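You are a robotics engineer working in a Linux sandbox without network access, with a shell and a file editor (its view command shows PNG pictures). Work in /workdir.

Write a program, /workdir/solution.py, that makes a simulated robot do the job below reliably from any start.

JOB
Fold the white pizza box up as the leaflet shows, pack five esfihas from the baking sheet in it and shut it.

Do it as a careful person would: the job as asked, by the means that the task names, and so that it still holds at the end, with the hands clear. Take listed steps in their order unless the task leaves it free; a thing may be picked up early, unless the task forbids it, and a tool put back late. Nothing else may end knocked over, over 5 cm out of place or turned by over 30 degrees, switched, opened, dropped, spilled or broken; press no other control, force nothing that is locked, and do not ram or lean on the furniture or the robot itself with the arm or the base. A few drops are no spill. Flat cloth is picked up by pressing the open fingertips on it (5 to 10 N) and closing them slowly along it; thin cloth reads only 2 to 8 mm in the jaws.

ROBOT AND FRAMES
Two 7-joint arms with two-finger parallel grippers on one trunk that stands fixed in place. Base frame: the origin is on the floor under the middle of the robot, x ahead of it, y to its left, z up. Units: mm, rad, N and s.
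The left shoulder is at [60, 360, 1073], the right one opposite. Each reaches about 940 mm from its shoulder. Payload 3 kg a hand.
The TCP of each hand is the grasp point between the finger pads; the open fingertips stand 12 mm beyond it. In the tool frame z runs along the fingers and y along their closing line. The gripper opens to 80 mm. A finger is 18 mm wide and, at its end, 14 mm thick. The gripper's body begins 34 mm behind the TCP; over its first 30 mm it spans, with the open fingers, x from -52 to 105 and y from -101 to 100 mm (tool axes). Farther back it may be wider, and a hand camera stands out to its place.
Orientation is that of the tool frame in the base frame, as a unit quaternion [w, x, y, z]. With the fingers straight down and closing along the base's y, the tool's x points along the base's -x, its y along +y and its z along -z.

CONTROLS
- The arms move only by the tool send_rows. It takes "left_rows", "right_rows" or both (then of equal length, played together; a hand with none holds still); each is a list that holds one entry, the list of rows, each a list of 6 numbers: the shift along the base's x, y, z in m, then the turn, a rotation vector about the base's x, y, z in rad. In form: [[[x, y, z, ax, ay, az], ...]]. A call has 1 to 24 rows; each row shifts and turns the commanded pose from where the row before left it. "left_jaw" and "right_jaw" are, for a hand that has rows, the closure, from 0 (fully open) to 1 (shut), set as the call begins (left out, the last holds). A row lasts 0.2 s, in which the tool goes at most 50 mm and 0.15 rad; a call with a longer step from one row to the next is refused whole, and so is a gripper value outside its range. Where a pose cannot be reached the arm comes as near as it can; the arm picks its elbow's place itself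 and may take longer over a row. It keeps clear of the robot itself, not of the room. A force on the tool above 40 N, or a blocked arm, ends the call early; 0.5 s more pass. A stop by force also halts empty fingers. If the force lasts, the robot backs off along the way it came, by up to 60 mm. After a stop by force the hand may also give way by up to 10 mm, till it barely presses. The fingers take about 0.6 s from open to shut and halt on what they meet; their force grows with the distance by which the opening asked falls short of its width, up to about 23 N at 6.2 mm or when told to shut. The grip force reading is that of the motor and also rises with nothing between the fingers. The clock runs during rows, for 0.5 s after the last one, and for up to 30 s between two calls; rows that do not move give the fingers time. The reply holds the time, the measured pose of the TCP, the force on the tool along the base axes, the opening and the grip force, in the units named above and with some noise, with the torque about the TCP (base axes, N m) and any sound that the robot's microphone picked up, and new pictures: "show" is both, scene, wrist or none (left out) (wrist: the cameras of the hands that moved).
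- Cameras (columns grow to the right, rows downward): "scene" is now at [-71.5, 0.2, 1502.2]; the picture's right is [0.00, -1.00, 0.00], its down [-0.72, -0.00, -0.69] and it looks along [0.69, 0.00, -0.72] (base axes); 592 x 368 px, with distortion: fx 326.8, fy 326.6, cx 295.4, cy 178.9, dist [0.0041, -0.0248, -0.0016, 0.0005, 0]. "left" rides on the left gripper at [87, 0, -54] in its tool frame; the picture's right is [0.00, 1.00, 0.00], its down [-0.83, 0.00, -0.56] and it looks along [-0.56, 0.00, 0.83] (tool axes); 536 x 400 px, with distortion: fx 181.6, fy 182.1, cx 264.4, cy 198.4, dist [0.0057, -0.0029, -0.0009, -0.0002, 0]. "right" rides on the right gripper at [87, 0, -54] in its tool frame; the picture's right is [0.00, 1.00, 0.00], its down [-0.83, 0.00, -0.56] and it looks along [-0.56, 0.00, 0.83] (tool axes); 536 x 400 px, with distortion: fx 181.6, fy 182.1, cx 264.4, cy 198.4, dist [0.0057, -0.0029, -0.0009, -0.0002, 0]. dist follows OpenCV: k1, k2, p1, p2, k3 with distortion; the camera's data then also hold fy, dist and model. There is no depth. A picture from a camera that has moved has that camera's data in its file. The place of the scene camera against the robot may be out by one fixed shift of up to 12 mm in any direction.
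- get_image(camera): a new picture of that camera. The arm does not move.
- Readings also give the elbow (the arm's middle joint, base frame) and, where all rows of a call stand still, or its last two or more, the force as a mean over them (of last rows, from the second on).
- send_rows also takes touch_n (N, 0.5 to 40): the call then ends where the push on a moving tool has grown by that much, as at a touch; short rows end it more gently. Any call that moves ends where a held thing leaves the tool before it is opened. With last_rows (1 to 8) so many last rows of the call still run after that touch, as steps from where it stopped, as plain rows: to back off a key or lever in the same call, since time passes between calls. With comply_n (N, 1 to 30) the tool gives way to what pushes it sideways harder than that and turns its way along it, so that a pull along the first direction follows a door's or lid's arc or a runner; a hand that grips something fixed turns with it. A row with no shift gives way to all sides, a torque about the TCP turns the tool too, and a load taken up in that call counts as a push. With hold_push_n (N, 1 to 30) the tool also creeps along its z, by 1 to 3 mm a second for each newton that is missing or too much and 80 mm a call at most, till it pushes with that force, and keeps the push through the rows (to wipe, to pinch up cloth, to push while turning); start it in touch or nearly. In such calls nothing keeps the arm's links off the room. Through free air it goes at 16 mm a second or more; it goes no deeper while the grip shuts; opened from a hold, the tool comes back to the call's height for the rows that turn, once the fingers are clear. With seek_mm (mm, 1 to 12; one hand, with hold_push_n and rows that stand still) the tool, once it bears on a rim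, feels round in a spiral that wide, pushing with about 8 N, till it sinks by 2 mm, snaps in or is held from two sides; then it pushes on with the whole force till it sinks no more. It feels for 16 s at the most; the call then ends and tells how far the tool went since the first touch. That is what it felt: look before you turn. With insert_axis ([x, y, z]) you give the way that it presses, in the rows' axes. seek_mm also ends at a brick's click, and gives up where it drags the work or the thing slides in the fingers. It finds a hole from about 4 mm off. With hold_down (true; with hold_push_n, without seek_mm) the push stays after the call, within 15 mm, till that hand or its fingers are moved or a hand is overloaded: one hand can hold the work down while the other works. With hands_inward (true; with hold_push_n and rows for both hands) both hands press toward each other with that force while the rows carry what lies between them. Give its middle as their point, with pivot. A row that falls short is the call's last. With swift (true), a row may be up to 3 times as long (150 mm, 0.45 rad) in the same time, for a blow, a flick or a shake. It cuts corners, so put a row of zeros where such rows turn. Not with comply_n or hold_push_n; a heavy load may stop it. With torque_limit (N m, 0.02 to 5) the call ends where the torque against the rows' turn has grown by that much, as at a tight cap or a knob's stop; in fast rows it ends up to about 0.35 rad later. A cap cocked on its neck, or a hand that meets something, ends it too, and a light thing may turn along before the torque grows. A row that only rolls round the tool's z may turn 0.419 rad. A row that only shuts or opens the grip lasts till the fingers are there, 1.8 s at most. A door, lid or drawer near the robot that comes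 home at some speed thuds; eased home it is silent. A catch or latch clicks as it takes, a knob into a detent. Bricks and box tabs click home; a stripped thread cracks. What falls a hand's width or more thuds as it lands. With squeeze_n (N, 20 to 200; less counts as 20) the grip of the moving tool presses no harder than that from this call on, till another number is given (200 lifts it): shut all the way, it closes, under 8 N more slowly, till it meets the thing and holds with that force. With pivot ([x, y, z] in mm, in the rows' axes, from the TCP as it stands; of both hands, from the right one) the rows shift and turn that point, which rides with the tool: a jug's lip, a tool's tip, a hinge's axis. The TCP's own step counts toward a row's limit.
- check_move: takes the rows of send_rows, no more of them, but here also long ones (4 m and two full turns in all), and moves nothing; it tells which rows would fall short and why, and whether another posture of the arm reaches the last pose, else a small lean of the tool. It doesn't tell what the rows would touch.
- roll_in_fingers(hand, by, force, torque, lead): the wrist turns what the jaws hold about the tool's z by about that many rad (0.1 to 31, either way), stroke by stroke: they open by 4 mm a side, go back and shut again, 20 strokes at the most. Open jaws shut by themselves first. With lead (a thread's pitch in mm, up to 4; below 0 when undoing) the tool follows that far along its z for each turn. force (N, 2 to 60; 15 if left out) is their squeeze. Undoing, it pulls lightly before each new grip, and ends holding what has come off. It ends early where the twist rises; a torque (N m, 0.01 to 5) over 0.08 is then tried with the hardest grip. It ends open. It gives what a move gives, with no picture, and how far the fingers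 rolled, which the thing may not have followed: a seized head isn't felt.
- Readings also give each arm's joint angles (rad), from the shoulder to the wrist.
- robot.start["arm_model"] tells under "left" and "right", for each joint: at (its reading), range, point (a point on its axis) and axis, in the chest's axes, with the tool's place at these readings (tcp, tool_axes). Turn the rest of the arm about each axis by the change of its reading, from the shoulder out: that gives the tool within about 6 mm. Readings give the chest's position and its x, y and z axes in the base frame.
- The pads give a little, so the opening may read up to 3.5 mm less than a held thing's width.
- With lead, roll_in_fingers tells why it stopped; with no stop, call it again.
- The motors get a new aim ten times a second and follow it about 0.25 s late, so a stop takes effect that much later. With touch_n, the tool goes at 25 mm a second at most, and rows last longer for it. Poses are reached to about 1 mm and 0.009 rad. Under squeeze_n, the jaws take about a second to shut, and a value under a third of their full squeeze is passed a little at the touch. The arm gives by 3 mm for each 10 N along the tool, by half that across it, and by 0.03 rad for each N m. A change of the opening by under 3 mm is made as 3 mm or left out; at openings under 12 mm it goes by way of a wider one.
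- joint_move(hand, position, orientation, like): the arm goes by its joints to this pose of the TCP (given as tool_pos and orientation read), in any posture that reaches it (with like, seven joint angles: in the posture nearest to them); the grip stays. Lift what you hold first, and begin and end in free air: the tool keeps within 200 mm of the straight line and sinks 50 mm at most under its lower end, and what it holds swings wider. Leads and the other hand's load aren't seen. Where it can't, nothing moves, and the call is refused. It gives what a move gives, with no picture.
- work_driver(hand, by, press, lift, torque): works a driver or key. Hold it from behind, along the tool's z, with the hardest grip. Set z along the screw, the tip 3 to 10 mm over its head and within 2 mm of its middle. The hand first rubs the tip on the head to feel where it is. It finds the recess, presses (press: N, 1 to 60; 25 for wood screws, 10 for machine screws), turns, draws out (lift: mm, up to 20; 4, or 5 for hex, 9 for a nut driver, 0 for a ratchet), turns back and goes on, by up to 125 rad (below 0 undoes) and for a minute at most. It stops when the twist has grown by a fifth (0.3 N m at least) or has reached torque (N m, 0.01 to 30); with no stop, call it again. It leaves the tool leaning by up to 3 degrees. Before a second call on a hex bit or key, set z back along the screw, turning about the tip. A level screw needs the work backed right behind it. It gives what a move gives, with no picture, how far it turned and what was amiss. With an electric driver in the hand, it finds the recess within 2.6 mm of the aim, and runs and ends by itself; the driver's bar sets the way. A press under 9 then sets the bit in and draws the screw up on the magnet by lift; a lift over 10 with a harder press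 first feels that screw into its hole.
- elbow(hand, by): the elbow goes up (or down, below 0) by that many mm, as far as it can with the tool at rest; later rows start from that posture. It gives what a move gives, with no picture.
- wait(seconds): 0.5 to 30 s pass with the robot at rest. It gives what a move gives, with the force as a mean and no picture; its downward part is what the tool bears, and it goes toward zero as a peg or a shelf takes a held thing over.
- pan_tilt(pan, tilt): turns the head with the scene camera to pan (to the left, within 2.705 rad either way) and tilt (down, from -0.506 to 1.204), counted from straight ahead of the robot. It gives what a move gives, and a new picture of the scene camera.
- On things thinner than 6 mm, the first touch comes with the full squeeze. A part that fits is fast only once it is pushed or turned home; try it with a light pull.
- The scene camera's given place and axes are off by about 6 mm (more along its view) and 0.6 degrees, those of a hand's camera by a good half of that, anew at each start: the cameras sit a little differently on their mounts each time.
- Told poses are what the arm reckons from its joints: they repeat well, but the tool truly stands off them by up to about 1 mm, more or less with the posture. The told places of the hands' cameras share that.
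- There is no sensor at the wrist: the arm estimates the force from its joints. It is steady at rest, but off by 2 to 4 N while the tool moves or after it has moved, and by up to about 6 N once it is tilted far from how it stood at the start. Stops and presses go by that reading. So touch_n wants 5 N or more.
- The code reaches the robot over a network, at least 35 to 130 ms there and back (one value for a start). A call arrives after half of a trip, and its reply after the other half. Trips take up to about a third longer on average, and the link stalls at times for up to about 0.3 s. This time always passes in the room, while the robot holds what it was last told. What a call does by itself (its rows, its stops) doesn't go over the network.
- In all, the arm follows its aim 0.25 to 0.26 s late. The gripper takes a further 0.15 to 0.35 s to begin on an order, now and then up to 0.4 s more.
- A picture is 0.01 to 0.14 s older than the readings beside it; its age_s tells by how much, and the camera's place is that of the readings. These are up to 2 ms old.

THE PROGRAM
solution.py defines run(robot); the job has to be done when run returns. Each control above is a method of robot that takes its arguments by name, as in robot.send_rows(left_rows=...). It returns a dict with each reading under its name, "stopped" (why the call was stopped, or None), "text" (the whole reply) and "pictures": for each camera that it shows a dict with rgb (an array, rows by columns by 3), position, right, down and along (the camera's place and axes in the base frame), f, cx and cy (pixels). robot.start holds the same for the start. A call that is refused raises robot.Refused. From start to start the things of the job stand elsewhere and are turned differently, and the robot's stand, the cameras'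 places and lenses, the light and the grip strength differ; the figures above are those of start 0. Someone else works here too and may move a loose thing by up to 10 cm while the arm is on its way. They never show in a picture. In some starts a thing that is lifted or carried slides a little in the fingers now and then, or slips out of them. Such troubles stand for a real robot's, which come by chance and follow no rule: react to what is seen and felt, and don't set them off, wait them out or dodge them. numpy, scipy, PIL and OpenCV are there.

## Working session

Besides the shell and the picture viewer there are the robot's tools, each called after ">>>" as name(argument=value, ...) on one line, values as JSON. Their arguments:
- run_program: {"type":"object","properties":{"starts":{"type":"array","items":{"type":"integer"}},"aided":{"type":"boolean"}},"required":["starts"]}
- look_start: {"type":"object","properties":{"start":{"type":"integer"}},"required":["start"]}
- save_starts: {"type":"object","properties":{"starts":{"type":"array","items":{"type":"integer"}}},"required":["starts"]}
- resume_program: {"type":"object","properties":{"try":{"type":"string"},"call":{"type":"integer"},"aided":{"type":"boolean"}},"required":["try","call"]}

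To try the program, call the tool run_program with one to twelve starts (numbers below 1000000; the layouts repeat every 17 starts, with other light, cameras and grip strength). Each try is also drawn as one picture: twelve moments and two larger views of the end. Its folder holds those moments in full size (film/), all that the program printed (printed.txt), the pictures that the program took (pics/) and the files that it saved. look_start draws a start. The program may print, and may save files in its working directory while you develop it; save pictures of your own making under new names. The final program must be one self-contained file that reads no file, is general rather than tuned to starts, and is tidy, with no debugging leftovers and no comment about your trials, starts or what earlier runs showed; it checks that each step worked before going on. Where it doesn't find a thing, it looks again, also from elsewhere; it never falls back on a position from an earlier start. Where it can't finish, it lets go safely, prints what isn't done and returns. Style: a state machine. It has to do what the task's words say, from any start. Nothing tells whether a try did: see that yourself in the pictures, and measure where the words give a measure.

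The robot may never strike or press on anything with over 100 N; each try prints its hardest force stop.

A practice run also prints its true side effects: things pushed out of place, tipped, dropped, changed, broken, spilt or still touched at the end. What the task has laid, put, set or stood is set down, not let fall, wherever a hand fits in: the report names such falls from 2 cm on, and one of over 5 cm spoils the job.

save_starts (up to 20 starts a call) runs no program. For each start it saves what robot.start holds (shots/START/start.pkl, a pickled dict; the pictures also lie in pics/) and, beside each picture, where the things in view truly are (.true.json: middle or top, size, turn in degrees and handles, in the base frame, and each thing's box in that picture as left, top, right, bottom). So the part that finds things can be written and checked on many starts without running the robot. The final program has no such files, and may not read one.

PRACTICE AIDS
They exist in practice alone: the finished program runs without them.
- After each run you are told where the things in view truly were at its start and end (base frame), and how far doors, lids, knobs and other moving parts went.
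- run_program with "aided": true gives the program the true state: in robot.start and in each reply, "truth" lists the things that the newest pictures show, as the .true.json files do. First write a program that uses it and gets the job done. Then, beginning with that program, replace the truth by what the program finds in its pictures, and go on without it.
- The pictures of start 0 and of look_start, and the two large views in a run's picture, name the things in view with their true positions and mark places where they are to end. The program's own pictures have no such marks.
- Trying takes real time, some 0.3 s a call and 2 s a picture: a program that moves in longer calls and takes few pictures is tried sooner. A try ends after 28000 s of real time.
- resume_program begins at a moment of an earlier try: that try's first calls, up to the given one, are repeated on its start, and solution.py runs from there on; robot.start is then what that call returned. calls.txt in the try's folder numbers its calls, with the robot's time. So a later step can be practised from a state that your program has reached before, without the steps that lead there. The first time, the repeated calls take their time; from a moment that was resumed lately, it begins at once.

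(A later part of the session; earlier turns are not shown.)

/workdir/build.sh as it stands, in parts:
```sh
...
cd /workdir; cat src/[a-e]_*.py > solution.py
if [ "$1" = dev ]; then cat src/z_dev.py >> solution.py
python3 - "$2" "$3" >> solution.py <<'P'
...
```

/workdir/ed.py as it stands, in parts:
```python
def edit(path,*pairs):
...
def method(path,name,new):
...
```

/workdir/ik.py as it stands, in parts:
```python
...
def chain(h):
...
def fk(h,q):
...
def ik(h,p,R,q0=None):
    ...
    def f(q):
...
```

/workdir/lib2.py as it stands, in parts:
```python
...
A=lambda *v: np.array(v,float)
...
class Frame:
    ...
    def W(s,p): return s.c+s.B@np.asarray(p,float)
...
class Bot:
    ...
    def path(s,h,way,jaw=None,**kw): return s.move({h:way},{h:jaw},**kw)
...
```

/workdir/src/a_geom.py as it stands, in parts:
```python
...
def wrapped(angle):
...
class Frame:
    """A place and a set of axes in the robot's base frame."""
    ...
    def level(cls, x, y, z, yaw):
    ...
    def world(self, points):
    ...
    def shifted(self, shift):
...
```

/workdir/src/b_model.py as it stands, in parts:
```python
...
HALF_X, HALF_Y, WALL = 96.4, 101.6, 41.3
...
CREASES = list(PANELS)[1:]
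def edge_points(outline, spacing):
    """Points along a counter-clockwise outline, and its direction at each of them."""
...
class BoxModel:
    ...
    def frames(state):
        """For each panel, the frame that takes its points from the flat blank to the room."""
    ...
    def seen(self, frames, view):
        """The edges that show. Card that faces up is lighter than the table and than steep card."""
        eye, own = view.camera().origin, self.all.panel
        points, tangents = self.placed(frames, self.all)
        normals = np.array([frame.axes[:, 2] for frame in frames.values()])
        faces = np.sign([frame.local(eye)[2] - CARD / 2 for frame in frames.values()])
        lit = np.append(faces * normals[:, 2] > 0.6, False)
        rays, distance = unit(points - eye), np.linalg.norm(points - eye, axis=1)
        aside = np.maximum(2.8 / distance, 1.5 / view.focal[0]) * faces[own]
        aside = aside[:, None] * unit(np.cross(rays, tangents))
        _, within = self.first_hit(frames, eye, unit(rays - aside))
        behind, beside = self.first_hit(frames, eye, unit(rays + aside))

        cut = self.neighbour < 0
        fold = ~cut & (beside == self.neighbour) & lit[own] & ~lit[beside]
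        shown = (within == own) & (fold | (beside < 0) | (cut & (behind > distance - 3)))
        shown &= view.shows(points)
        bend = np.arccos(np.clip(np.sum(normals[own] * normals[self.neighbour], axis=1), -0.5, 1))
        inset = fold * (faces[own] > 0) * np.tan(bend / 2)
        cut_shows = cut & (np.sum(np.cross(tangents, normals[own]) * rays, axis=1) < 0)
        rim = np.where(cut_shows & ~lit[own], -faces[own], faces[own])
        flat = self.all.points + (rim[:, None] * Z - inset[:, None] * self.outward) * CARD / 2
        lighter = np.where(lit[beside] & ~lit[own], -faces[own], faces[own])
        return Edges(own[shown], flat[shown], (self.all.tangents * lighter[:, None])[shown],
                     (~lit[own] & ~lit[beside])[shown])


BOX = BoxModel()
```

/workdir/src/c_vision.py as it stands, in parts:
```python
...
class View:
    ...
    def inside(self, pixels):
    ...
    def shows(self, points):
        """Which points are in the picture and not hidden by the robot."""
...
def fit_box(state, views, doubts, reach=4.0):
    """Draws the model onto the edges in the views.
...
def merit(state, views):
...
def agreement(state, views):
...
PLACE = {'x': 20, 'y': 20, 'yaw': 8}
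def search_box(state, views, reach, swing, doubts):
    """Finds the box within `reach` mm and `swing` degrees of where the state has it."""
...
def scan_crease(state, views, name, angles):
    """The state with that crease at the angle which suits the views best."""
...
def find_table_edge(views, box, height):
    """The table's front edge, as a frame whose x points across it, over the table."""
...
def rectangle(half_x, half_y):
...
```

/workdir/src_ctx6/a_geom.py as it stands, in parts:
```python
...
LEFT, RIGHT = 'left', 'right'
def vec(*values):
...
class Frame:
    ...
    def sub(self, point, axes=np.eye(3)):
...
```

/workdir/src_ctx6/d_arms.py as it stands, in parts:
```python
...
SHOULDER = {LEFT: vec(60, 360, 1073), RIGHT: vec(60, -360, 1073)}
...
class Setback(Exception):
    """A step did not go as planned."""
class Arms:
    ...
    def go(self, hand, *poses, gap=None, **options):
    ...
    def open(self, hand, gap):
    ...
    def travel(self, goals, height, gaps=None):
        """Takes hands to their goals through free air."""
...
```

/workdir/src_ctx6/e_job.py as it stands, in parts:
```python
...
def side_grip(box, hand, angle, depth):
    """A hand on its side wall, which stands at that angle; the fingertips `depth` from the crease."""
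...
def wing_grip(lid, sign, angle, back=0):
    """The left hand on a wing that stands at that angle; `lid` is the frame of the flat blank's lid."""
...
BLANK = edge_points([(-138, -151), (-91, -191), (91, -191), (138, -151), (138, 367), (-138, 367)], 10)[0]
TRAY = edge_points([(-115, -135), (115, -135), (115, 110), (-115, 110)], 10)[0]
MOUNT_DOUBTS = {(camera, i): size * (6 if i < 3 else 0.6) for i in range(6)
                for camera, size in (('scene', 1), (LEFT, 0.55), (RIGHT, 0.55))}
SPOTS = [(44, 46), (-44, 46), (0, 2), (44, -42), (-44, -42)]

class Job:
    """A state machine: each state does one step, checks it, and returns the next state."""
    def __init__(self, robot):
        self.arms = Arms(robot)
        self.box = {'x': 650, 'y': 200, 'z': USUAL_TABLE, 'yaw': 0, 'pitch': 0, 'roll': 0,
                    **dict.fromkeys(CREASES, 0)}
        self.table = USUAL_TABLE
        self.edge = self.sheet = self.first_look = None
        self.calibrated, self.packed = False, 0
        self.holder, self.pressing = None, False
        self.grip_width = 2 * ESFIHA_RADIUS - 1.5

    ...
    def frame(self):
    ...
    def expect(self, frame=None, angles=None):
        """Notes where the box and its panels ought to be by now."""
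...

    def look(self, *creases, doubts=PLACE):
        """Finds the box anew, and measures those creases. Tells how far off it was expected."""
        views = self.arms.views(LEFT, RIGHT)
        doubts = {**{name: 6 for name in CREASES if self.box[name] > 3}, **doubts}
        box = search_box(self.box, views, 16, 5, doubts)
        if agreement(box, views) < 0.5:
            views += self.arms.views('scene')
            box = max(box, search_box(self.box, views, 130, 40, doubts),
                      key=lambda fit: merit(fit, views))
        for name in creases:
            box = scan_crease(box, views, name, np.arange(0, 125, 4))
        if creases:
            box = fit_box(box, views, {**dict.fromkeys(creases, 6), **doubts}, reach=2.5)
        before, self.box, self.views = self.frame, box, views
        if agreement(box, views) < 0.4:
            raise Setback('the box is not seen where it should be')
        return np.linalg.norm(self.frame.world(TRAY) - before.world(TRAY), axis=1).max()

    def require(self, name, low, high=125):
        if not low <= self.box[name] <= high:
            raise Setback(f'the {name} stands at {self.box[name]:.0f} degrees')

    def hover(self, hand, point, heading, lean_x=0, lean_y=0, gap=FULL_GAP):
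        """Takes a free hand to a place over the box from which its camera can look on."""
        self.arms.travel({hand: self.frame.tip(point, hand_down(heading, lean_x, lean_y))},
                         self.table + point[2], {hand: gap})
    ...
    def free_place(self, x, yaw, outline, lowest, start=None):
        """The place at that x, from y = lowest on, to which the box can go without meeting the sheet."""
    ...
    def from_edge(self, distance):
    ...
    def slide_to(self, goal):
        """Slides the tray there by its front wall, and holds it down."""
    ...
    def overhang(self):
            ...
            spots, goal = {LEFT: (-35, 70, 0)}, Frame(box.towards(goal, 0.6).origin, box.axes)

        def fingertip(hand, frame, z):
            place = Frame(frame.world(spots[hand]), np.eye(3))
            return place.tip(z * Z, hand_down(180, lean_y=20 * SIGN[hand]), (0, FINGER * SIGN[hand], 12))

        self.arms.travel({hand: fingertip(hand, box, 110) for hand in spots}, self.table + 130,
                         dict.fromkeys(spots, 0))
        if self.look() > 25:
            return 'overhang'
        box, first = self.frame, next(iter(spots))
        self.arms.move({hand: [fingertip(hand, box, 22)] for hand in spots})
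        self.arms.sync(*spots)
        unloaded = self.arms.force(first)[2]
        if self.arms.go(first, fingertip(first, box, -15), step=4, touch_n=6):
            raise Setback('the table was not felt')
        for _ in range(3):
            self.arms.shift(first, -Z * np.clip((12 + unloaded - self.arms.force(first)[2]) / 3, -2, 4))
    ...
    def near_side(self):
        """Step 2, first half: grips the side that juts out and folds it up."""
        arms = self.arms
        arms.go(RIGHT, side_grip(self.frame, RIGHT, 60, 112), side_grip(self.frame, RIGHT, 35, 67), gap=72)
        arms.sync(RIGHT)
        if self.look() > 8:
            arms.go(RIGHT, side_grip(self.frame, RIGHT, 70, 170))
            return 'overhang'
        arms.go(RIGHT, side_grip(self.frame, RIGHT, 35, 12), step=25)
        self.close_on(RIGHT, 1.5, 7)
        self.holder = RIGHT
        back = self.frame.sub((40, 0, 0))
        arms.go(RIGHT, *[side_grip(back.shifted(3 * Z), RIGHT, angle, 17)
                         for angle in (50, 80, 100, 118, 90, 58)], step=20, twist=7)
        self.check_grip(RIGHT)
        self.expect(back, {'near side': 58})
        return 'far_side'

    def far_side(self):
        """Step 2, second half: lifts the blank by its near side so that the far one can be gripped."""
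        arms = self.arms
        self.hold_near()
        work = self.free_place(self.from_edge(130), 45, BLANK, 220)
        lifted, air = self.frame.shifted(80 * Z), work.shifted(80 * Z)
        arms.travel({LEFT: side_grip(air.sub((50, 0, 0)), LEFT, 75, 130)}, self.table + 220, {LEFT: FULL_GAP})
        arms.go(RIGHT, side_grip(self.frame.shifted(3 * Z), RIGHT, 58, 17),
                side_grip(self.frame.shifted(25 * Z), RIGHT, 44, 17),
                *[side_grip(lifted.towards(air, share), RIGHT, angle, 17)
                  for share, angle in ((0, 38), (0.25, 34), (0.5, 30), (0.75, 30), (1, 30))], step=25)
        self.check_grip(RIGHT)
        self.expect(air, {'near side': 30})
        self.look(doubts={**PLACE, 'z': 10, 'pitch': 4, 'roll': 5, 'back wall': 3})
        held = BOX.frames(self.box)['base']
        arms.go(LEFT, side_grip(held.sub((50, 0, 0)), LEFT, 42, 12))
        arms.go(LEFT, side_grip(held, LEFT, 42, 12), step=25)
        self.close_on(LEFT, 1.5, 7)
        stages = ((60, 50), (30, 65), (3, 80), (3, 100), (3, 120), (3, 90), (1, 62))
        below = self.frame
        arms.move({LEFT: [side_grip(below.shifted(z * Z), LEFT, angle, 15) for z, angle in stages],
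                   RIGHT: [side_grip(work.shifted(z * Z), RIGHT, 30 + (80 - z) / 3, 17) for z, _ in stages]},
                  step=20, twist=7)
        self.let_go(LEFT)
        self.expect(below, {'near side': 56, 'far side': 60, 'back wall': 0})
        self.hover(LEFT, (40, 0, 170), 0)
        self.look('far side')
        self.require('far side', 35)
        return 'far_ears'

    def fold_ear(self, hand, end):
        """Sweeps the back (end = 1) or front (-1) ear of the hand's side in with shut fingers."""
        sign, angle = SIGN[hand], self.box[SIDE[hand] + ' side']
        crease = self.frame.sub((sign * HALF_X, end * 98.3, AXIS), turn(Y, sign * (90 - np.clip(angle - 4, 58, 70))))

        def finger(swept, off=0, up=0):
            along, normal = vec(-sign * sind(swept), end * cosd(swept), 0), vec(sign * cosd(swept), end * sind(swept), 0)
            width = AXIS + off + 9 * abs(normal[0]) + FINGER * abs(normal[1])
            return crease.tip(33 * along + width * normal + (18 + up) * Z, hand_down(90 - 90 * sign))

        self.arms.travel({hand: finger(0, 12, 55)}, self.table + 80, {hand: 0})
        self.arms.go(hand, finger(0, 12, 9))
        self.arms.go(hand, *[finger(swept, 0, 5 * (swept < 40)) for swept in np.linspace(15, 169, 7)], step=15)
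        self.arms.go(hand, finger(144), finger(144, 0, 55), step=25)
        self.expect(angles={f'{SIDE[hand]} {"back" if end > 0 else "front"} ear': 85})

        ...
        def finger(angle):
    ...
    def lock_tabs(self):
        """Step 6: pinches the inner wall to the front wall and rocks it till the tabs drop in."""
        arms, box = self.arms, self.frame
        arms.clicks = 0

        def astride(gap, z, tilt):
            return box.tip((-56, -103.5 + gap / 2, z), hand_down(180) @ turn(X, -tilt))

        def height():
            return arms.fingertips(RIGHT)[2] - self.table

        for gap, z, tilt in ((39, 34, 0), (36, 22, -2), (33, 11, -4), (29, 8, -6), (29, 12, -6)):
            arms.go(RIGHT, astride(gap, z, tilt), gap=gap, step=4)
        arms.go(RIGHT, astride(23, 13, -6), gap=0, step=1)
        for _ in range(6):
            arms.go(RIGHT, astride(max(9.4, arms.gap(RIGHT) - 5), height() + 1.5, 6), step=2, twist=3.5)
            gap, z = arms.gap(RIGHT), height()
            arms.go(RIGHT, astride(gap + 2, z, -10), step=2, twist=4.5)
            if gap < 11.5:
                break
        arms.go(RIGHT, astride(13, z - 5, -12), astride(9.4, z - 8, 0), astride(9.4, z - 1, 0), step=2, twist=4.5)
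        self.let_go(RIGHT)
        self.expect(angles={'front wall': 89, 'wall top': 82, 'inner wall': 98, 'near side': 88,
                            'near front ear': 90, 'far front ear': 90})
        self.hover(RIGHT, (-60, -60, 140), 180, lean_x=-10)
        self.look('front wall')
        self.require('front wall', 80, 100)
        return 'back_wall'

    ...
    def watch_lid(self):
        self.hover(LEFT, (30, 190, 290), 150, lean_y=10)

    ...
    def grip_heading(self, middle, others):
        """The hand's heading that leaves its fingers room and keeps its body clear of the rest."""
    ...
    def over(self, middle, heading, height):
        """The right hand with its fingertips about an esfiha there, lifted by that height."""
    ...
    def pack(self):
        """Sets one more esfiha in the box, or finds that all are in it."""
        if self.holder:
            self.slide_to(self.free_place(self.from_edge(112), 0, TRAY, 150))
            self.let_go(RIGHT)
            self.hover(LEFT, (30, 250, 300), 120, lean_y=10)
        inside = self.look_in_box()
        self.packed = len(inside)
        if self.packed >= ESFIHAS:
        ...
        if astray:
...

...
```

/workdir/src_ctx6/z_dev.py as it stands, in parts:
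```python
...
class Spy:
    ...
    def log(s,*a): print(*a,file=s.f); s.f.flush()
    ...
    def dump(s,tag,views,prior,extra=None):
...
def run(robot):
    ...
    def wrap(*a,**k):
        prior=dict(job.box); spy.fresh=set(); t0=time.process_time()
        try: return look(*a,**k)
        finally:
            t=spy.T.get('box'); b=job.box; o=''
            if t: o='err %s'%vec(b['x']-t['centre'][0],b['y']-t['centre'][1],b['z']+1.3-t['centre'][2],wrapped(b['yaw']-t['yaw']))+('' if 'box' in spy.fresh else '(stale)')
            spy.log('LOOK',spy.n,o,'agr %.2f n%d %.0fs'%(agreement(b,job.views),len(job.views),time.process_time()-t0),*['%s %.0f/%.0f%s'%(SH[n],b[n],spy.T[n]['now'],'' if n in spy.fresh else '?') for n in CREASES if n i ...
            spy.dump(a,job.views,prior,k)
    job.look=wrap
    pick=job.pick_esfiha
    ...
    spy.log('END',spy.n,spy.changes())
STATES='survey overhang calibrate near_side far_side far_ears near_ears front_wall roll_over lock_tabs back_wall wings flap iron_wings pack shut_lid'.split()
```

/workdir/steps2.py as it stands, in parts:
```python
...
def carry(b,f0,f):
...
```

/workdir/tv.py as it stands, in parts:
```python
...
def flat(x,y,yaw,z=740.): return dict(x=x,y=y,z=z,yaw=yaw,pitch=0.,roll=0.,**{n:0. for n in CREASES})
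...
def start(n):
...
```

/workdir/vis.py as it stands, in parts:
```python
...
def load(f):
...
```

View /workdir/tmp/m.png

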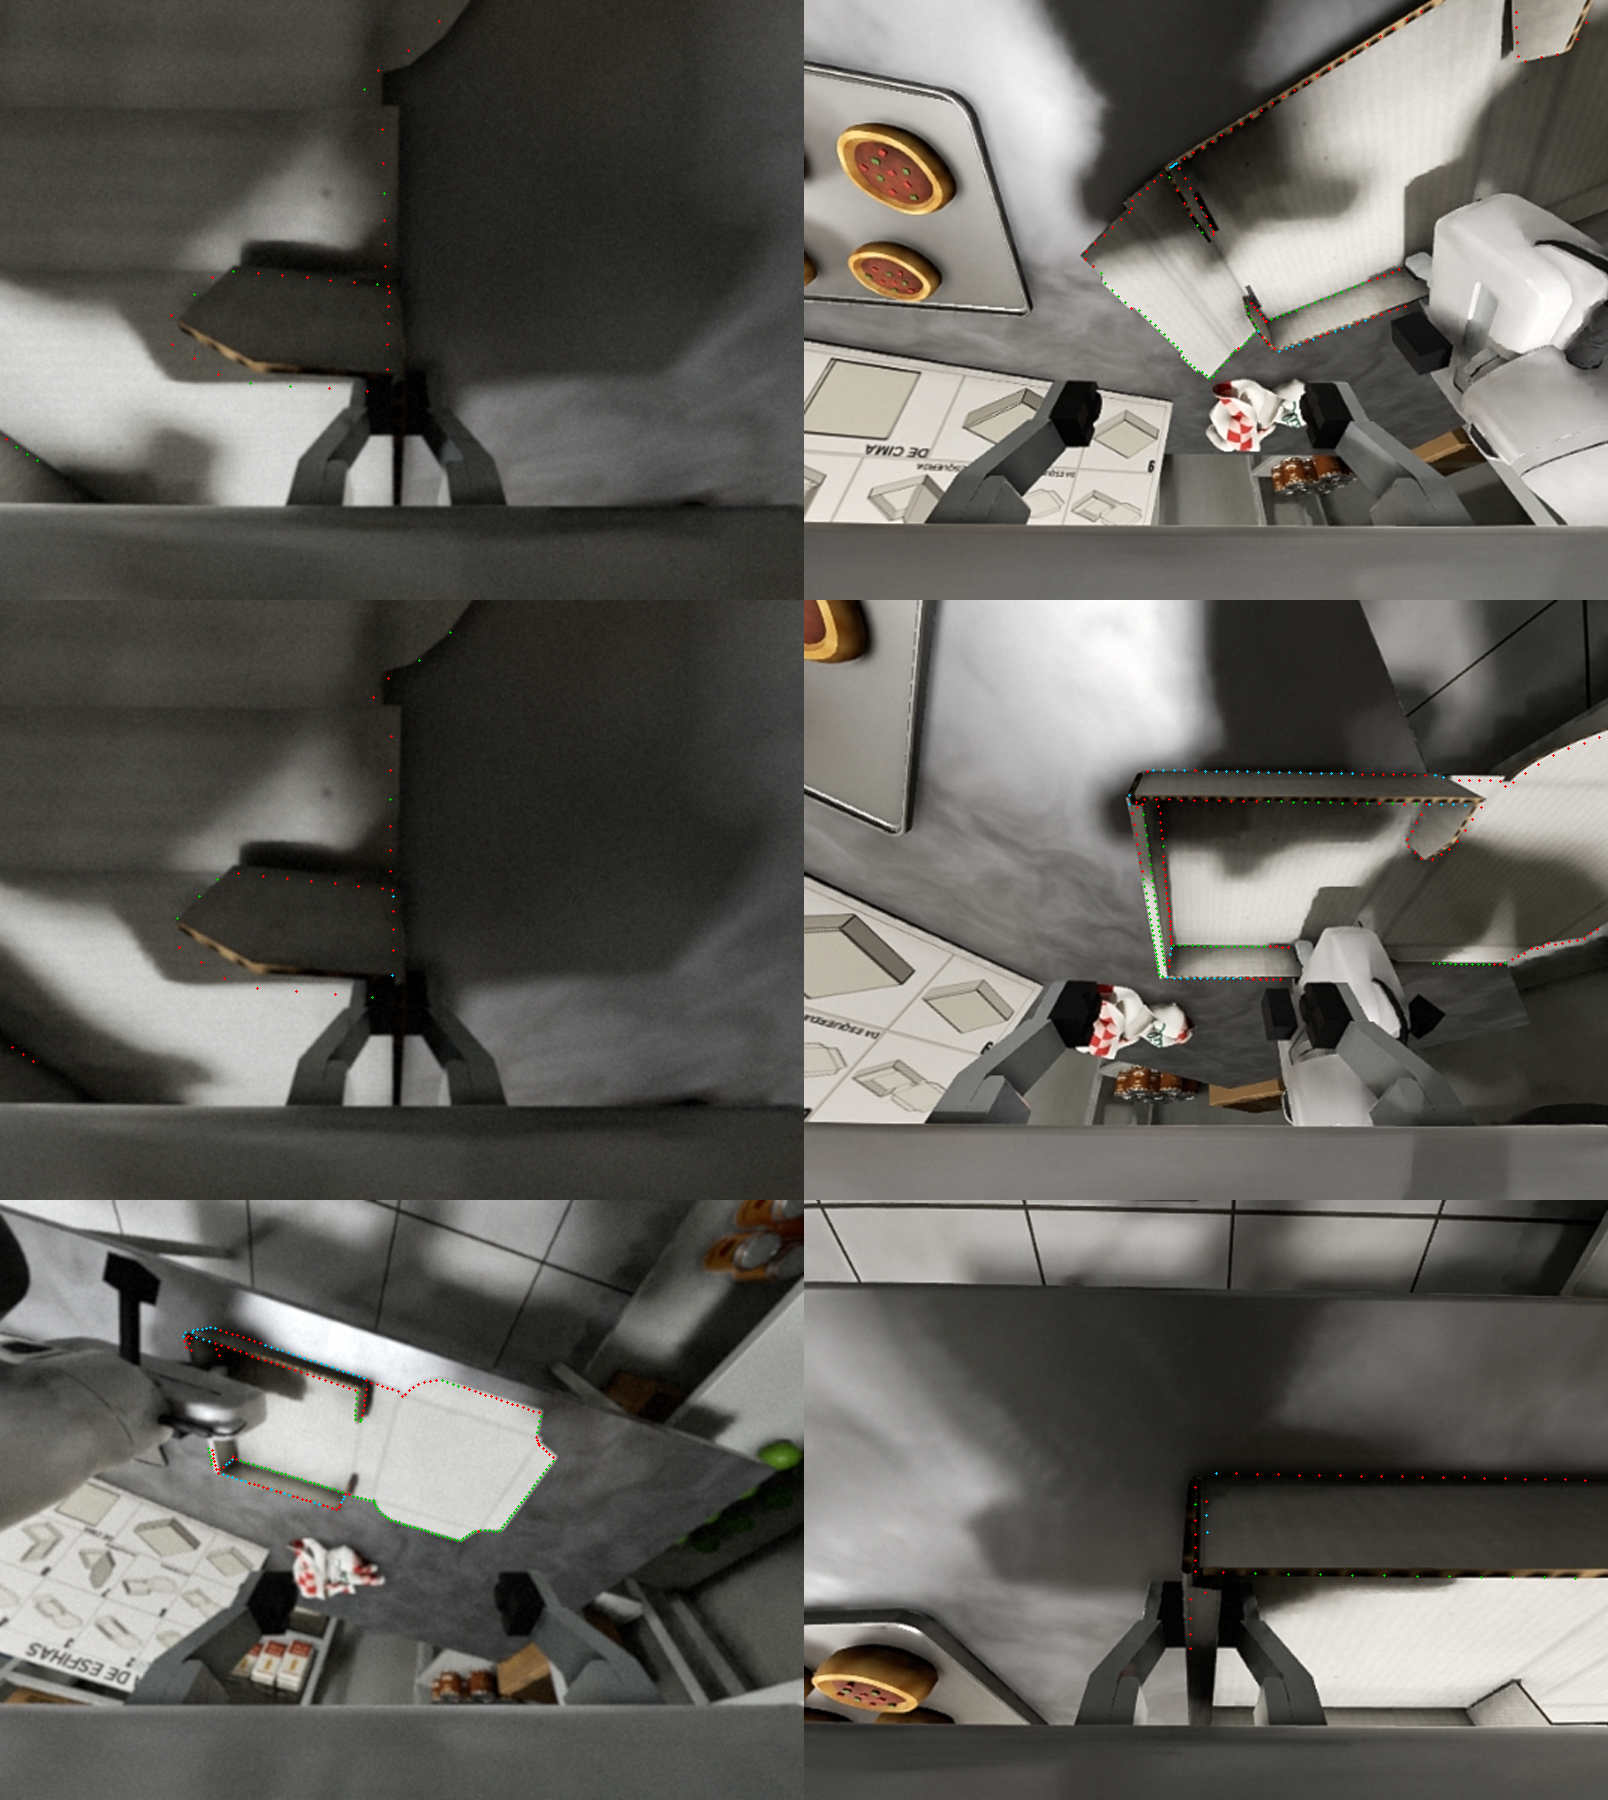

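```bash
cd /workdir && python3 - <<'E'
from ik import *
np.set_printoptions(precision=2,suppress=True,linewidth=200)
for h in('left','right'):
    m,J=chain(h); print(h); 
    for j in J: print(np.array(j['range']),np.array(j['point']),np.array(j['axis']),round(j['at'],2))
    print(np.array(m['tcp']),np.array(m['tool_axes']))
    for e in (0,0.1,0.2,0.3,0.5,0.8):
        q=np.array([j['at'] for j in J]); q[3]=e; p,R,P=fk(h,q); print(e,np.linalg.norm(P[5]-P[1]).round(0),np.linalg.norm(P[6]-P[1]).round(0),(R.T@(P[5]-p)).round(0),(R.T@(P[6]-p)).round(0))
E
grep -B3 -A2 SETBACK runs/067_start0/log.txt | cut -c1-400; grep -E "STATE" runs/067_start0/log.txt | tail -1; python3 - <<'E'
import sys; sys.path.insert(0,'/workdir')
from tv import *
for n in range(17):
    s,V,T=start(n); b=[t for t in T if t['name']=='white pizza box'][0]; sh=[t for t in T if t['name']=='baking sheet'][0]
    E={tuple(np.rint(t['centre'][:2]).astype(int).tolist()) for t in T if t['name']=='esfiha'}
    o={t['name']:(np.rint(t['centre'][:2]).astype(int).tolist() if 'centre' in t else None) for t in T if 'towel' in t['name'] or 'cloth' in t['name']}
    box=flat(*b['centre'][:2],b['yaw']); e=find_table_edge(V,box,740)
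    print(n,'edge %.0f'%e.origin[0],'box',b['centre'][:2],b['yaw'],'sheet',sh['centre'][:2],sh['yaw'],len(E),'maxreach',int(max(np.hypot(x-60,y+360) for x,y in E)),o)
E
```

```text
left
[-2.86  2.86] [ 60. 360.   0.] [ 0.  0. -1.] 0.07
[-1.73  1.73] [ 60. 360.   0.] [0.07 1.   0.  ] -0.06
[-2.86  2.86] [ 42.3 361.2 315.5] [ 0.06 -0.   -1.  ] 0.09
[0.1  3.04] [123.6 348.3 320.1] [0.16 0.99 0.01] 2.17
[-2.86  2.86] [491.2 291.  194.1] [-0.85  0.13  0.51] 0.01
[-0.58  3.12] [491.2 291.  194.1] [0.15 0.99 0.  ] 1.03
[-3.65  2.08] [578.1 277.6  87. ] [ 0. -0.  1.] 0.15
[578.  277.6 -13. ] [[-1.  0.  0.]
 [ 0.  1.  0.]
 [-0.  0. -1.]]
0 700.0 832.0 [  87.   13. -207.] [  -0.    0. -100.]
0.1 707.0 837.0 [  87.   13. -207.] [  -0.    0. -100.]
0.2 713.0 841.0 [  87.   13. -207.] [  -0.    0. -100.]
0.3 717.0 842.0 [  87.   13. -207.] [  -0.    0. -100.]
0.5 719.0 839.0 [  87.   13. -207.] [  -0.    0. -100.]
0.8 710.0 820.0 [  87.   13. -207.] [  -0.    0. -100.]
right
[-2.86  2.86] [  60. -360.    0.] [0. 0. 1.] 0.31
[-1.73  1.73] [  60. -360.    0.] [-0.31  0.95  0.  ] -0.18
[-2.86  2.86] [   6.7 -377.2  311. ] [-0.17 -0.05  0.98] 0.1
[0.1  3.04] [  81.2 -344.9  325.6] [-0.4   0.92 -0.02] 2.32
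[-2.86  2.86] [ 419.2 -201.9  185.6] [ 0.77  0.32 -0.54] 0.02
[-0.58  3.12] [ 419.2 -201.9  185.6] [-0.39  0.92  0.  ] 1.0
[-3.65  2.08] [ 500.3 -168.    78.6] [-0. -0. -1.] 0.4
[ 500.3 -168.   -21.4] [[-1.  0.  0.]
 [ 0.  1. -0.]
 [-0. -0. -1.]]
0 700.0 833.0 [  81.  -34. -207.] [   0.   -0. -100.]
0.1 707.0 839.0 [  81.  -34. -207.] [   0.   -0. -100.]
0.2 713.0 842.0 [  81.  -34. -207.] [   0.   -0. -100.]
0.3 717.0 844.0 [  81.  -34. -207.] [   0.   -0. -100.]
0.5 719.0 842.0 [  81.  -34. -207.] [   0.   -0. -100.]
0.8 710.0 823.0 [  81.  -34. -207.] [   0.   -0. -100.]
  49 fold_ear:1094 L[90 68 26] F[1 1 1] g0.0/18 | FS=54 FBE=168  
  50 fold_ear:1095 L[108  81  81] F[2 0 0] g0.0/18 | FS=51 FBE=86  
  51 fold_ear:1092 L[ 150 -111   72] F[ 1 -1  0] g0.0/18 |   
SETBACK far_ears the left hand fell short of its aim
END 51 
STATE far_ears at call 46 t=109 table 738.8 edge [458.8  -0.4] sheet [ 659.8 -145.5  134.2] clock 26:07
0 edge 458 box [637.0, 195.0] -17.0 sheet [661.0, -145.0] 135.0 5 maxreach 730 {}
1 edge 641 box [642.0, 258.0] -32.0 sheet [584.0, -151.0] -135.0 5 maxreach 637 {}
2 edge 455 box [666.0, 277.0] -21.0 sheet [661.0, -194.0] 128.0 5 maxreach 714 {}
3 edge 408 box [639.0, 300.0] -15.0 sheet [605.0, -23.0] 107.0 5 maxreach 712 {}
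4 edge 381 box [574.0, 327.0] -32.0 sheet [598.0, -107.0] -82.0 5 maxreach 685 {}
5 edge 456 box [672.0, 242.0] -11.0 sheet [638.0, -118.0] 139.0 5 maxreach 718 {}
6 edge 447 box [612.0, 224.0] -18.0 sheet [618.0, -240.0] -77.0 5 maxreach 653 {}Traceback (most recent call last):
  File "<stdin>", line 4, in <module>
IndexError: list index out of range
```

```bash
cd /workdir && python3 - <<'E'
from tv import *
L={}
for n in range(17):
    s,V,T=start(n); b=[t for t in T if t['name']=='white pizza box'][0]; sh=[t for t in T if t['name']=='baking sheet']
    E=sorted({tuple(np.rint(t['centre'][:2]).astype(int).tolist()) for t in T if t['name']=='esfiha'})
    o={t['name'][:7]:np.rint(t.get('centre',t.get('top',[0,0]))[:2]).astype(int).tolist() for t in T if 'pizza box' not in t['name'] and t['name'] not in('esfiha','baking sheet')}
    print(n,'box',b['centre'][:2],b['yaw'],'sheet',[(t['centre'][:2],t['yaw']) for t in sh[:1]],len(E),'reach',int(max(np.hypot(x-60,y+360) for x,y in E)),o)
E
ls t*.py; cat t2.py | head -30
```

```text
0 box [637.0, 195.0] -17.0 sheet [([661.0, -145.0], 135.0)] 5 reach 730 {}
1 box [642.0, 258.0] -32.0 sheet [([584.0, -151.0], -135.0)] 5 reach 637 {}
2 box [666.0, 277.0] -21.0 sheet [([661.0, -194.0], 128.0)] 5 reach 714 {}
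3 box [639.0, 300.0] -15.0 sheet [([605.0, -23.0], 107.0)] 5 reach 712 {}
4 box [574.0, 327.0] -32.0 sheet [([598.0, -107.0], -82.0)] 5 reach 685 {}
5 box [672.0, 242.0] -11.0 sheet [([638.0, -118.0], 139.0)] 5 reach 718 {}
6 box [612.0, 224.0] -18.0 sheet [([618.0, -240.0], -77.0)] 5 reach 653 {}
7 box [628.0, 279.0] 29.0 sheet [] 5 reach 753 {}
8 box [708.0, 203.0] -5.0 sheet [([604.0, -148.0], -156.0)] 5 reach 634 {}
9 box [606.0, 286.0] -12.0 sheet [([619.0, -143.0], -104.0)] 5 reach 690 {}
10 box [656.0, 206.0] -1.0 sheet [([674.0, -158.0], -166.0)] 5 reach 697 {}
11 box [641.0, 198.0] -13.0 sheet [([638.0, -160.0], 104.0)] 5 reach 691 {}
12 box [641.0, 264.0] 2.0 sheet [([645.0, -153.0], -104.0)] 5 reach 712 {}
13 box [590.0, 247.0] -6.0 sheet [([638.0, -156.0], 5.0)] 5 reach 664 {}
14 box [628.0, 175.0] -18.0 sheet [([648.0, -214.0], 108.0)] 5 reach 691 {}
15 box [657.0, 292.0] 8.0 sheet [] 5 reach 635 {'leaflet': [869, -94]}
16 box [643.0, 248.0] -27.0 sheet [([613.0, -169.0], 147.0)] 5 reach 676 {}
t1.py
t2.py
t3.py
t4.py
tv.py
from tv import *
ims=[]
for n in range(17):
    s,V,T=start(n); t=[q for q in T if q['name']=='white pizza box'][0]; t0=time.time()
    st=flat(t['centre'][0]+5,t['centre'][1]-5,t['yaw'])
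    D={**PLACE,**{(c,i):(6 if c=='scene' else 3.3) if i<3 else (.6 if c=='scene' else .35) for c in('scene','left','right') for i in range(6)}}
    st=fit_box(st,V,D,8)
    e=find_table_edge(V,st,740); t1=time.time()
    E=find_esfihas(V,st,744,np.arange(e.origin[0],e.origin[0]+450,3.),np.arange(-450,450,3.)); t2=time.time()
    TE=np.unique([q['centre'] for q in T if q['name']=='esfiha'],axis=0)
    er=[np.linalg.norm(TE[:,:2]-p[:2],axis=1).min() for p in E]
    sh=find_sheet(V,740,np.mean(E,axis=0)); ts=[q for q in T if q['name']=='baking sheet']
    print(n,vec(st['x']-t['centre'][0],st['y']-t['centre'][1]),'edge %.1f %.1f'%(e.origin[0],e.yaw),len(E),np.array(er),'sheet',(sh.origin-ts[0]['centre'])[:2] if ts else sh.origin,'%.1f'%((sh.yaw-(ts[0]['yaw'] if ts else 0)+90)%180-90),'t %.1f %.1f %.1f'%(t1-t0,t2-t1,time.time()-t2))
    if n in(3,4,7,15):
        v=V[0]; im=overlay(v,st,1.5)
        for p in v.project(np.vstack([e.world(np.arange(-600,600,20)[:,None]*Y),sh.world(edge_points(rectangle(90,130),15)[0]+8*Z),np.array(E)+12*Z])): cv2.circle(im,tuple(np.rint((p+.5)*1.5-.5).astype(int).tolist()),1,(255,255,0),-1)
        ims.append(im)
cv2.imwrite('tmp/m.png',tile(ims,2))
```

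```bash
cd /workdir && cat > dry.py <<'E'
# offline dry run: reach margins (mm) of every commanded pose, per call site
import sys,json,pickle
exec(''.join(open(f'/workdir/src/{n}.py').read() for n in('a_geom','b_model','c_vision','d_arms','e_job')))
import ik as IK
np.set_printoptions(precision=0,suppress=True,linewidth=200)
LAY={0:(458,637,195,-17,661,-145,135),1:(408,642,258,-32,584,-151,-135),2:(458,666,277,-21,661,-194,128),3:(408,639,300,-15,605,-23,107),4:(408,574,327,-32,598,-107,-82),5:(458,672,242,-11,638,-118,139),6:(458,612,224,-18,618,-240,-77),7:(458,628,279,29,710,-140,0),8:(458,708,203,-5,604,-148,-156),9:(408,606,286,-12,619,-143,-104),10:(458,656,206,-1,674,-158,-166),11:(458,641,198,-13,638,-160,104),12:(458,641,264,2,645,-153,-104),13:(408,590,247,-6,638,-156,5),14:(458,628,175,-18,648,-214,108),15:(408,657,292,8,570,-150,0),16:(408,643,248,-27,613,-169,147)}
def margin(h,f):
    d=f.world((0,0,-207))-SHOULDER[h]; a=d@f.axes[:,2]; r=np.sqrt(max(d@d-a*a,0)); return 717-np.hypot(r-88,a)
def dry(n,full=False):
    e,bx,by,byaw,sx,sy,syaw=LAY[n]; rec={}; Q={}
    s=pickle.load(open(f'/workdir/shots/{n}/start.pkl','rb'))
    T=[t for c in('scene','left','right') for t in json.load(open(f'/workdir/shots/{n}/pics/000_{c}.true.json'))['things']]
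    E=[vec(*p,744) for p in {tuple(t['centre'][:2]) for t in T if t['name']=='esfiha'}]
    class R: start=s; Refused=KeyError
    job=Job(R); A=job.arms; inside=[]
    def move(ways,gaps=None,**o):
        fr=sys._getframe(); st=[]
        while fr:
            if fr.f_locals.get('self') is job and fr.f_code.co_name!='run': st.append('%s:%d'%(fr.f_code.co_name,fr.f_lineno-OFF))
            fr=fr.f_back
        for h,ps in ways.items():
            for p in ps:
                k=(st[-1]+('>'+st[0] if len(st)>1 else ''),h[0]); m=margin(h,p)
                if full and m>0:
                    er,Q[h]=IK.ik(h,p.origin,p.axes,Q.get(h))
                    if er>3: er,Q[h]=IK.ik(h,p.origin,p.axes)
                    if er>3: m=-1000-er
                rec[k]=min(rec.get(k,999),m)
            A.aim[h]=ps[-1]
        return 'touch_n' not in o
    A.move=move; A.pose=lambda h:A.aim[h]; A.send=lambda *a:True; A.gap=lambda h:9.4; A.squeeze=lambda h:4; A.views=lambda *a:[]
    job.look=lambda *a,**k:0; job.require=job.check_grip=lambda *a:None
    job.edge=Frame.level(e,220,740,0); job.sheet=Frame.level(sx,sy,740,syaw); job.box.update(x=bx,y=by,yaw=byaw)
    def cal(): job.calibrated=True; job.table=job.box['z']=740; return 'overhang'
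    job.calibrate=cal
    job.look_in_box=lambda:list(inside); job.look_at_sheet=lambda:([],list(E)); globals()['find_sheet']=lambda *a:job.sheet
    def pick(m,o):
        h=job.grip_heading(m,o); A.travel({RIGHT:job.over(m,h,75)},830); A.go(RIGHT,job.over(m,h,0)); E[:]=[p for p in E if p is not m]; return m,h
    job.pick_esfiha=pick; carry=job.carry_esfiha
    def carry2(m,h,spot,o): carry(m,h,spot,o); inside.append(spot)
    job.carry_esfiha=carry2; st='overhang'; places=[]
    while st!='done':
        st=getattr(job,st)()
        if st in('near_side','far_ears','wings','shut_lid'): places.append(vec(job.box['x'],job.box['y'],job.box['yaw']))
    return rec,places
OFF=sum(len(open(f'/workdir/src/{n}.py').readlines()) for n in('a_geom','b_model','c_vision','d_arms'))
if __name__=='__main__':
    full='full' in sys.argv; ns=[int(a) for a in sys.argv[1:] if a.isdigit()] or LAY; W={}
    for n in ns:
        rec,pl=dry(n,full); print(n,*pl)
        for k,m in rec.items():
            if m<12: W.setdefault(k,[]).append('%d:%d'%(n,m))
    for k,v in W.items(): print(*k,*v)
E
python3 dry.py
```

```text
0 [548. 220.   0.] [588. 220.  45.] [583. 200.   0.] [570. 165.   0.]
1 [498. 220.   0.] [538. 230.  45.] [560. 200.   0.] [520. 160.   0.]
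2 [548. 220.   0.] [588. 220.  45.] [583. 200.   0.] [570. 150.   0.]
3 [498. 275.   0.] [538. 290.  45.] [560. 245.   0.] [520. 235.   0.]
4 [498. 220.   0.] [538. 220.  45.] [560. 200.   0.] [520. 150.   0.]
5 [548. 255.   0.] [588. 260.  45.] [583. 200.   0.] [570. 195.   0.]
6 [548. 220.   0.] [588. 220.  45.] [583. 200.   0.] [570. 150.   0.]
7 [548. 220.   0.] [588. 220.  45.] [583. 200.   0.] [570. 150.   0.]
8 [548. 220.   0.] [588. 230.  45.] [583. 200.   0.] [570. 165.   0.]
9 [498. 220.   0.] [538. 220.  45.] [560. 200.   0.] [520. 150.   0.]
10 [548. 220.   0.] [588. 220.  45.] [583. 200.   0.] [570. 150.   0.]
11 [548. 220.   0.] [588. 220.  45.] [583. 200.   0.] [570. 150.   0.]
12 [548. 220.   0.] [588. 220.  45.] [583. 200.   0.] [570. 150.   0.]
13 [498. 220.   0.] [538. 220.  45.] [560. 200.   0.] [520. 150.   0.]
14 [548. 220.   0.] [588. 220.  45.] [583. 200.   0.] [570. 150.   0.]
15 [498. 220.   0.] [538. 220.  45.] [560. 200.   0.] [520. 150.   0.]
16 [498. 220.   0.] [538. 220.  45.] [560. 200.   0.] [520. 150.   0.]
near_side:330 r 0:0 2:0 3:-8 5:-25 6:0 7:0 8:0 10:0 11:0 12:0 14:0
far_ears:386>fold_ear:376 l 0:-16 2:-16 5:-16 6:-16 7:-16 8:-16 10:-16 11:-16 12:-16 14:-16
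far_ears:386>fold_ear:377 l 0:-5 2:-5 5:-3 6:-5 7:-5 8:-4 10:-5 11:-5 12:-5 14:-5
far_ears:386>fold_ear:378 l 0:5 2:5 5:7 6:5 7:5 8:5 10:5 11:5 12:5 14:5
pack:740 r 0:8 3:-11 5:-13 8:8
pack:740>carry_esfiha:684 r 0:7 3:-12 5:-14 8:7
pack:740>carry_esfiha:687 r 0:1 2:11 3:-18 5:-20 6:11 7:11 8:1 10:11 11:11 12:11 14:11
pack:740>carry_esfiha:689 r 0:8 3:-11 5:-13 8:8
front_wall:442 r 5:1
front_wall:447 r 5:-5 8:7
front_wall:450 r 5:6
```

```bash
cd /workdir
python3 - <<'E'
from ed import *
edit('b_model.py','''        fold = ~cut & (beside == self.neighbour) & lit[own] & ~lit[beside]
        shown = (within == own) & (fold | (beside < 0) | (cut & (behind > distance - 3)))
        shown &= view.shows(points)
''','''        shown = cut | (beside < 0) | (lit[own] & ~lit[beside])
        shown &= (behind > distance - 3) | (beside == self.neighbour)
        shown &= (within == own) & view.shows(points)
''','inset = fold * (faces[own] > 0) * np.tan(bend / 2)','inset = (~cut & (beside == self.neighbour) & (faces[own] > 0)) * np.tan(bend / 2)')
method('e_job.py','look','''
    def look(self, *creases, doubts=PLACE):
        """Finds the box anew, and measures those creases. Tells how far off it was expected."""
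        views = self.arms.views(*[hand for hand in SHOULDER if hand != self.holder])
        doubts = {**{name: 6 for name in CREASES if self.box[name] > 3 and name not in self.locked},
                  **doubts}

        def best(*fits):
            return max(fits, key=lambda fit: merit(fit, views))

        box = search_box(self.box, views, 16, 5, doubts)
        if agreement(box, views) < 0.45:
            views += self.arms.views('scene')
        if agreement(box, views) < 0.45 or not self.holder:
            box = best(box, search_box(self.box, views, 130, 30, doubts))
        for name in creases:
            box = scan_crease(box, views, name, np.arange(0, 125, 4))
        if creases:
            box = fit_box(box, views, {**dict.fromkeys(creases, 6), **doubts}, reach=2.5)
        self.views = views
        if agreement(box, views) < 0.33:
            raise Setback('the box is not seen where it should be')
        before, self.box = self.frame, box
        return np.linalg.norm(self.frame.world(TRAY) - before.world(TRAY), axis=1).max()
''')
edit('e_job.py',
"self.calibrated, self.packed = False, 0","self.calibrated, self.locked, self.packed = False, {}, 0",
"""        self.expect(angles={'front wall': 89, 'wall top': 82, 'inner wall': 98, 'near side': 88,
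                            'near front ear': 90, 'far front ear': 90})
        self.hover(RIGHT, (-60, -60, 140), 180, lean_x=-10)
        self.look('front wall')
        self.require('front wall', 80, 100)
""","""        self.locked = LOCKED
        self.expect(angles=LOCKED)
        self.hover(RIGHT, (-20, -10, 170), 180, lean_x=5)
        self.look('front wall')
        self.require('front wall', 78, 100)
        self.expect(angles=LOCKED)
""",
"SPOTS = [","""LOCKED = {'front wall': 89, 'wall top': 81, 'inner wall': 99, 'near side': 88, 'far side': 88,
          'near front ear': 90, 'far front ear': 90}
SPOTS = [""",
"back = self.frame.sub((40, 0, 0))","back = self.frame.sub((25, 0, 0))",
"for angle in (50, 80, 100, 118, 90, 58)]","for angle in (50, 80, 108, 80, 55)]",
"self.expect(back, {'near side': 58})","self.expect(back, {'near side': 55})",
"side_grip(self.frame.shifted(3 * Z), RIGHT, 58, 17)","side_grip(self.frame.shifted(3 * Z), RIGHT, 55, 17)",
"work = self.free_place(self.from_edge(130), 45, BLANK, 220)","work = self.free_place(max(538, self.from_edge(110)), 45, BLANK, 220)",
"np.clip(angle - 4, 58, 70)","np.clip(angle - 4, 59, 70)",
"""        self.arms.travel({hand: finger(0, 12, 55)}, self.table + 80, {hand: 0})
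""","""        self.arms.travel({hand: finger(0, 12, 9).shifted(50 * Z)}, self.table + 80, {hand: 0})
""",
"self.hover(LEFT, (30, 190, 290), 150, lean_y=10)","self.hover(LEFT, (20, 190, 300), 180, lean_x=15)",
"self.slide_to(self.free_place(self.from_edge(112), 0, TRAY, 150))","self.slide_to(self.free_place(self.from_edge(108), 0, WALLS, 150))",
"MOUNT_DOUBTS = ","WALLS = edge_points(rectangle(HALF_X, HALF_Y), 10)[0]\nMOUNT_DOUBTS = ",
"""            self.look()
            views += self.views[:2]""","""            self.look()
            views += self.views[:2]""")
edit('z_dev.py','''        try: return look(*a,**k)
        finally:
''','''        res=0
        try: res=look(*a,**k)
        except Setback:
            spy.log('LOOKFAIL'); res=None
            if not CRUTCH: raise
        finally:
''','''            spy.dump(a,job.views,prior,k)
''','''            spy.dump(a,job.views,prior,{**k,'locked':list(job.locked),'holder':job.holder})
        if CRUTCH and 'box' in spy.fresh:
            if res is None or np.hypot(b['x']-t['centre'][0],b['y']-t['centre'][1])>6 or abs(wrapped(b['yaw']-t['yaw']))>3:
                spy.log('CRUTCH pose'); b.update(x=t['centre'][0],y=t['centre'][1],yaw=t['yaw']); res=np.hypot(b['x']-prior['x'],b['y']-prior['y'])
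        for n in a:
            if CRUTCH and n in spy.fresh and abs(b[n]-spy.T[n]['now'])>10: spy.log('CRUTCH',n); b[n]=spy.T[n]['now']
        return res or 0
''',"STATES='","CRUTCH=True\nSTATES='")
E
python3 dry.py full 0 3 5 13
```

```text
0 [548. 220.   0.] [568. 220.  45.] [583. 200.   0.] [566. 150.   0.]
3 [498. 275.   0.] [538. 290.  45.] [560. 245.   0.] [516. 195.   0.]
5 [548. 255.   0.] [568. 250.  45.] [583. 200.   0.] [566. 160.   0.]
13 [498. 220.   0.] [538. 220.  45.] [560. 200.   0.] [516. 150.   0.]
wings:576 l 0:-1022 3:-1004 5:-1019 13:-1024
wings:577 l 0:-1027 3:-1011 5:-1025 13:-1030
lock_tabs:517>hover:142 r 3:-2 5:9
back_wall:558>hold_front:228 r 3:-2 5:9
near_side:339 r 5:11
pack:750>carry_esfiha:697 r 5:7
```

```bash
cd /workdir && cat > t5.py <<'E'
from dry import *
np.set_printoptions(precision=2)
rs=np.random.RandomState(0)
def best(h,p):
    m,J=IK.chain(h); return min((IK.ik(h,p.origin,p.axes,np.array([j['at'] for j in J])+rs.randn(7)*s) for s in(0,.5,.5,1,1)),key=lambda r:r[0])
for sign,x,y,yaw in((1,560,200,30),(1,583,200,30),(-1,600,200,-15),(-1,610,200,-15),(-1,623,200,-15),(-1,623,245,-15),(-1,600,200,-25),(-1,600,200,0),(-1,640,200,-25)):
    b={**dict.fromkeys(CREASES,0),'x':x,'y':y,'z':740,'yaw':yaw,'pitch':0,'roll':0,'back wall':31,'lid':9}; lid=BOX.frames(b)['lid']
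    o=[]
    for a,bk in((35,60),(35,0),(119,0)):
        p=wing_grip(lid,sign,a,bk); e,q=best(LEFT,p); o.append('%.0f m%.0f'%(e,margin(LEFT,p)))
        if bk: q0=q
    print(sign,x,y,yaw,o,q0)
E
python3 t5.py; grep -A22 "STATE wings" runs/067_start13/log.txt | cut -c1-200
```

```text
1 560 200 30 ['0 m75', '0 m120', '0 m386'] [-0.32  0.79  0.1   1.4   0.09  1.83 -0.76]
1 583 200 30 ['0 m52', '0 m98', '0 m363'] [-0.37  0.88  0.19  1.26  0.04  1.89 -0.71]
-1 600 200 -15 ['24 m455', '0 m399', '0 m204'] [-1.68  0.68  1.26  2.87  0.   -0.53 -3.08]
-1 610 200 -15 ['0 m446', '0 m390', '0 m194'] [-0.71  0.06  0.5   2.61  2.51  0.45  1.27]
-1 623 200 -15 ['0 m434', '0 m379', '0 m181'] [-0.8   0.1   0.59  2.57  2.53  0.42  1.24]
-1 623 245 -15 ['0 m424', '0 m371', '0 m181'] [ 0.06  0.11 -0.36  2.56  2.32  0.51  1.43]
-1 600 200 -25 ['0 m408', '0 m359', '0 m181'] [ 1.19 -1.41 -1.91  2.49 -2.18  0.4  -1.65]
-1 600 200 0 ['0 m507', '0 m447', '0 m240'] [ 1.03 -0.91 -1.66  2.9  -2.74  0.64 -0.39]
-1 640 200 -25 ['0 m371', '0 m322', '0 m141'] [ 0.    0.22 -0.22  2.41  2.14  0.53  1.55]
STATE wings at call 160 t=312 table 740.2 edge [408.9   0.1] sheet [ 635.4 -156.     4.5] clock 35:05
  161 ease:907 R[-58 -99  16] F[2 1 1] g9.4/28 | box 556 203 743 y1 t1  
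  162 slide_to:949 R[  -3 -118   16] F[0 0 1] g9.4/28 | box 557 198 743 y30 t1  
  163 press:900 R[  -3 -118   14] F[0 0 8] g9.4/28 | box 557 198 741 y30 t0  
  164 press:901 R[  -3 -118   14] F[-2 -2 17] g9.4/28 |   
  165 hover:849 L[ 30 189 290] F[0 1 0] g79.6/0 |   
LOOK 168 err [0.  0.2 0.5 0.1] agr 0.49 n3 9s FBE 80/90? WT 93/81 IW 108/100 BW 31/32 LID 9/9 
  169 wings:1281 L[115 168 225] F[ 0 -1  1] g75.7/0 |   
  170 wings:1282 L[150 209 139] F[-1  0  1] g75.7/0 |   
  171 wings:1283 L[104 215 101] F[ 0 -1 -1] g75.7/0 | FBE=84  
  172 close_on:891 L[103 215 102] F[ 0 -1  0] g2.7/28 | LID=7 FWg=34  
  173 wings:1285 L[ 98 211 106] F[0 0 0] g2.7/28 | LID=9 FWg=66 box 557 200 741 y30 t0  
  174 wings:1286 L[ 98 212 104] F[0 0 1] g39.8/0 | FWg=56  
  175 wings:1287 L[104 166 227] F[-1  1  0] g39.8/0 |   
  176 hover:849 L[ 30 191 290] F[0 0 0] g79.6/0 |   
  177 ease:907 R[-55 -99  16] F[0 0 2] g9.4/28 | box 556 198 743 y30 t1  
  178 slide_to:949 R[-72 -50  16] F[0 0 2] g9.4/28 | box 596 202 743 y-14 t1  
  179 press:900 R[-72 -50  14] F[0 0 4] g9.4/28 |   
  180 press:901 R[-71 -50  13] F[-4 -1 20] g9.4/29 | BW=31 box 598 202 741 y-15 t0  
  181 hover:849 L[ 30 190 290] F[ 0 -1  0] g79.6/0 |   
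LOOK 184 err [ 0.3 -0.1  0.5  0.1] agr 0.37 n3 12s WT 92/81 IW 107/99 BW 31/31? LID 8/9? 
SETBACK wings the box is not seen where it should be
END 184 
```

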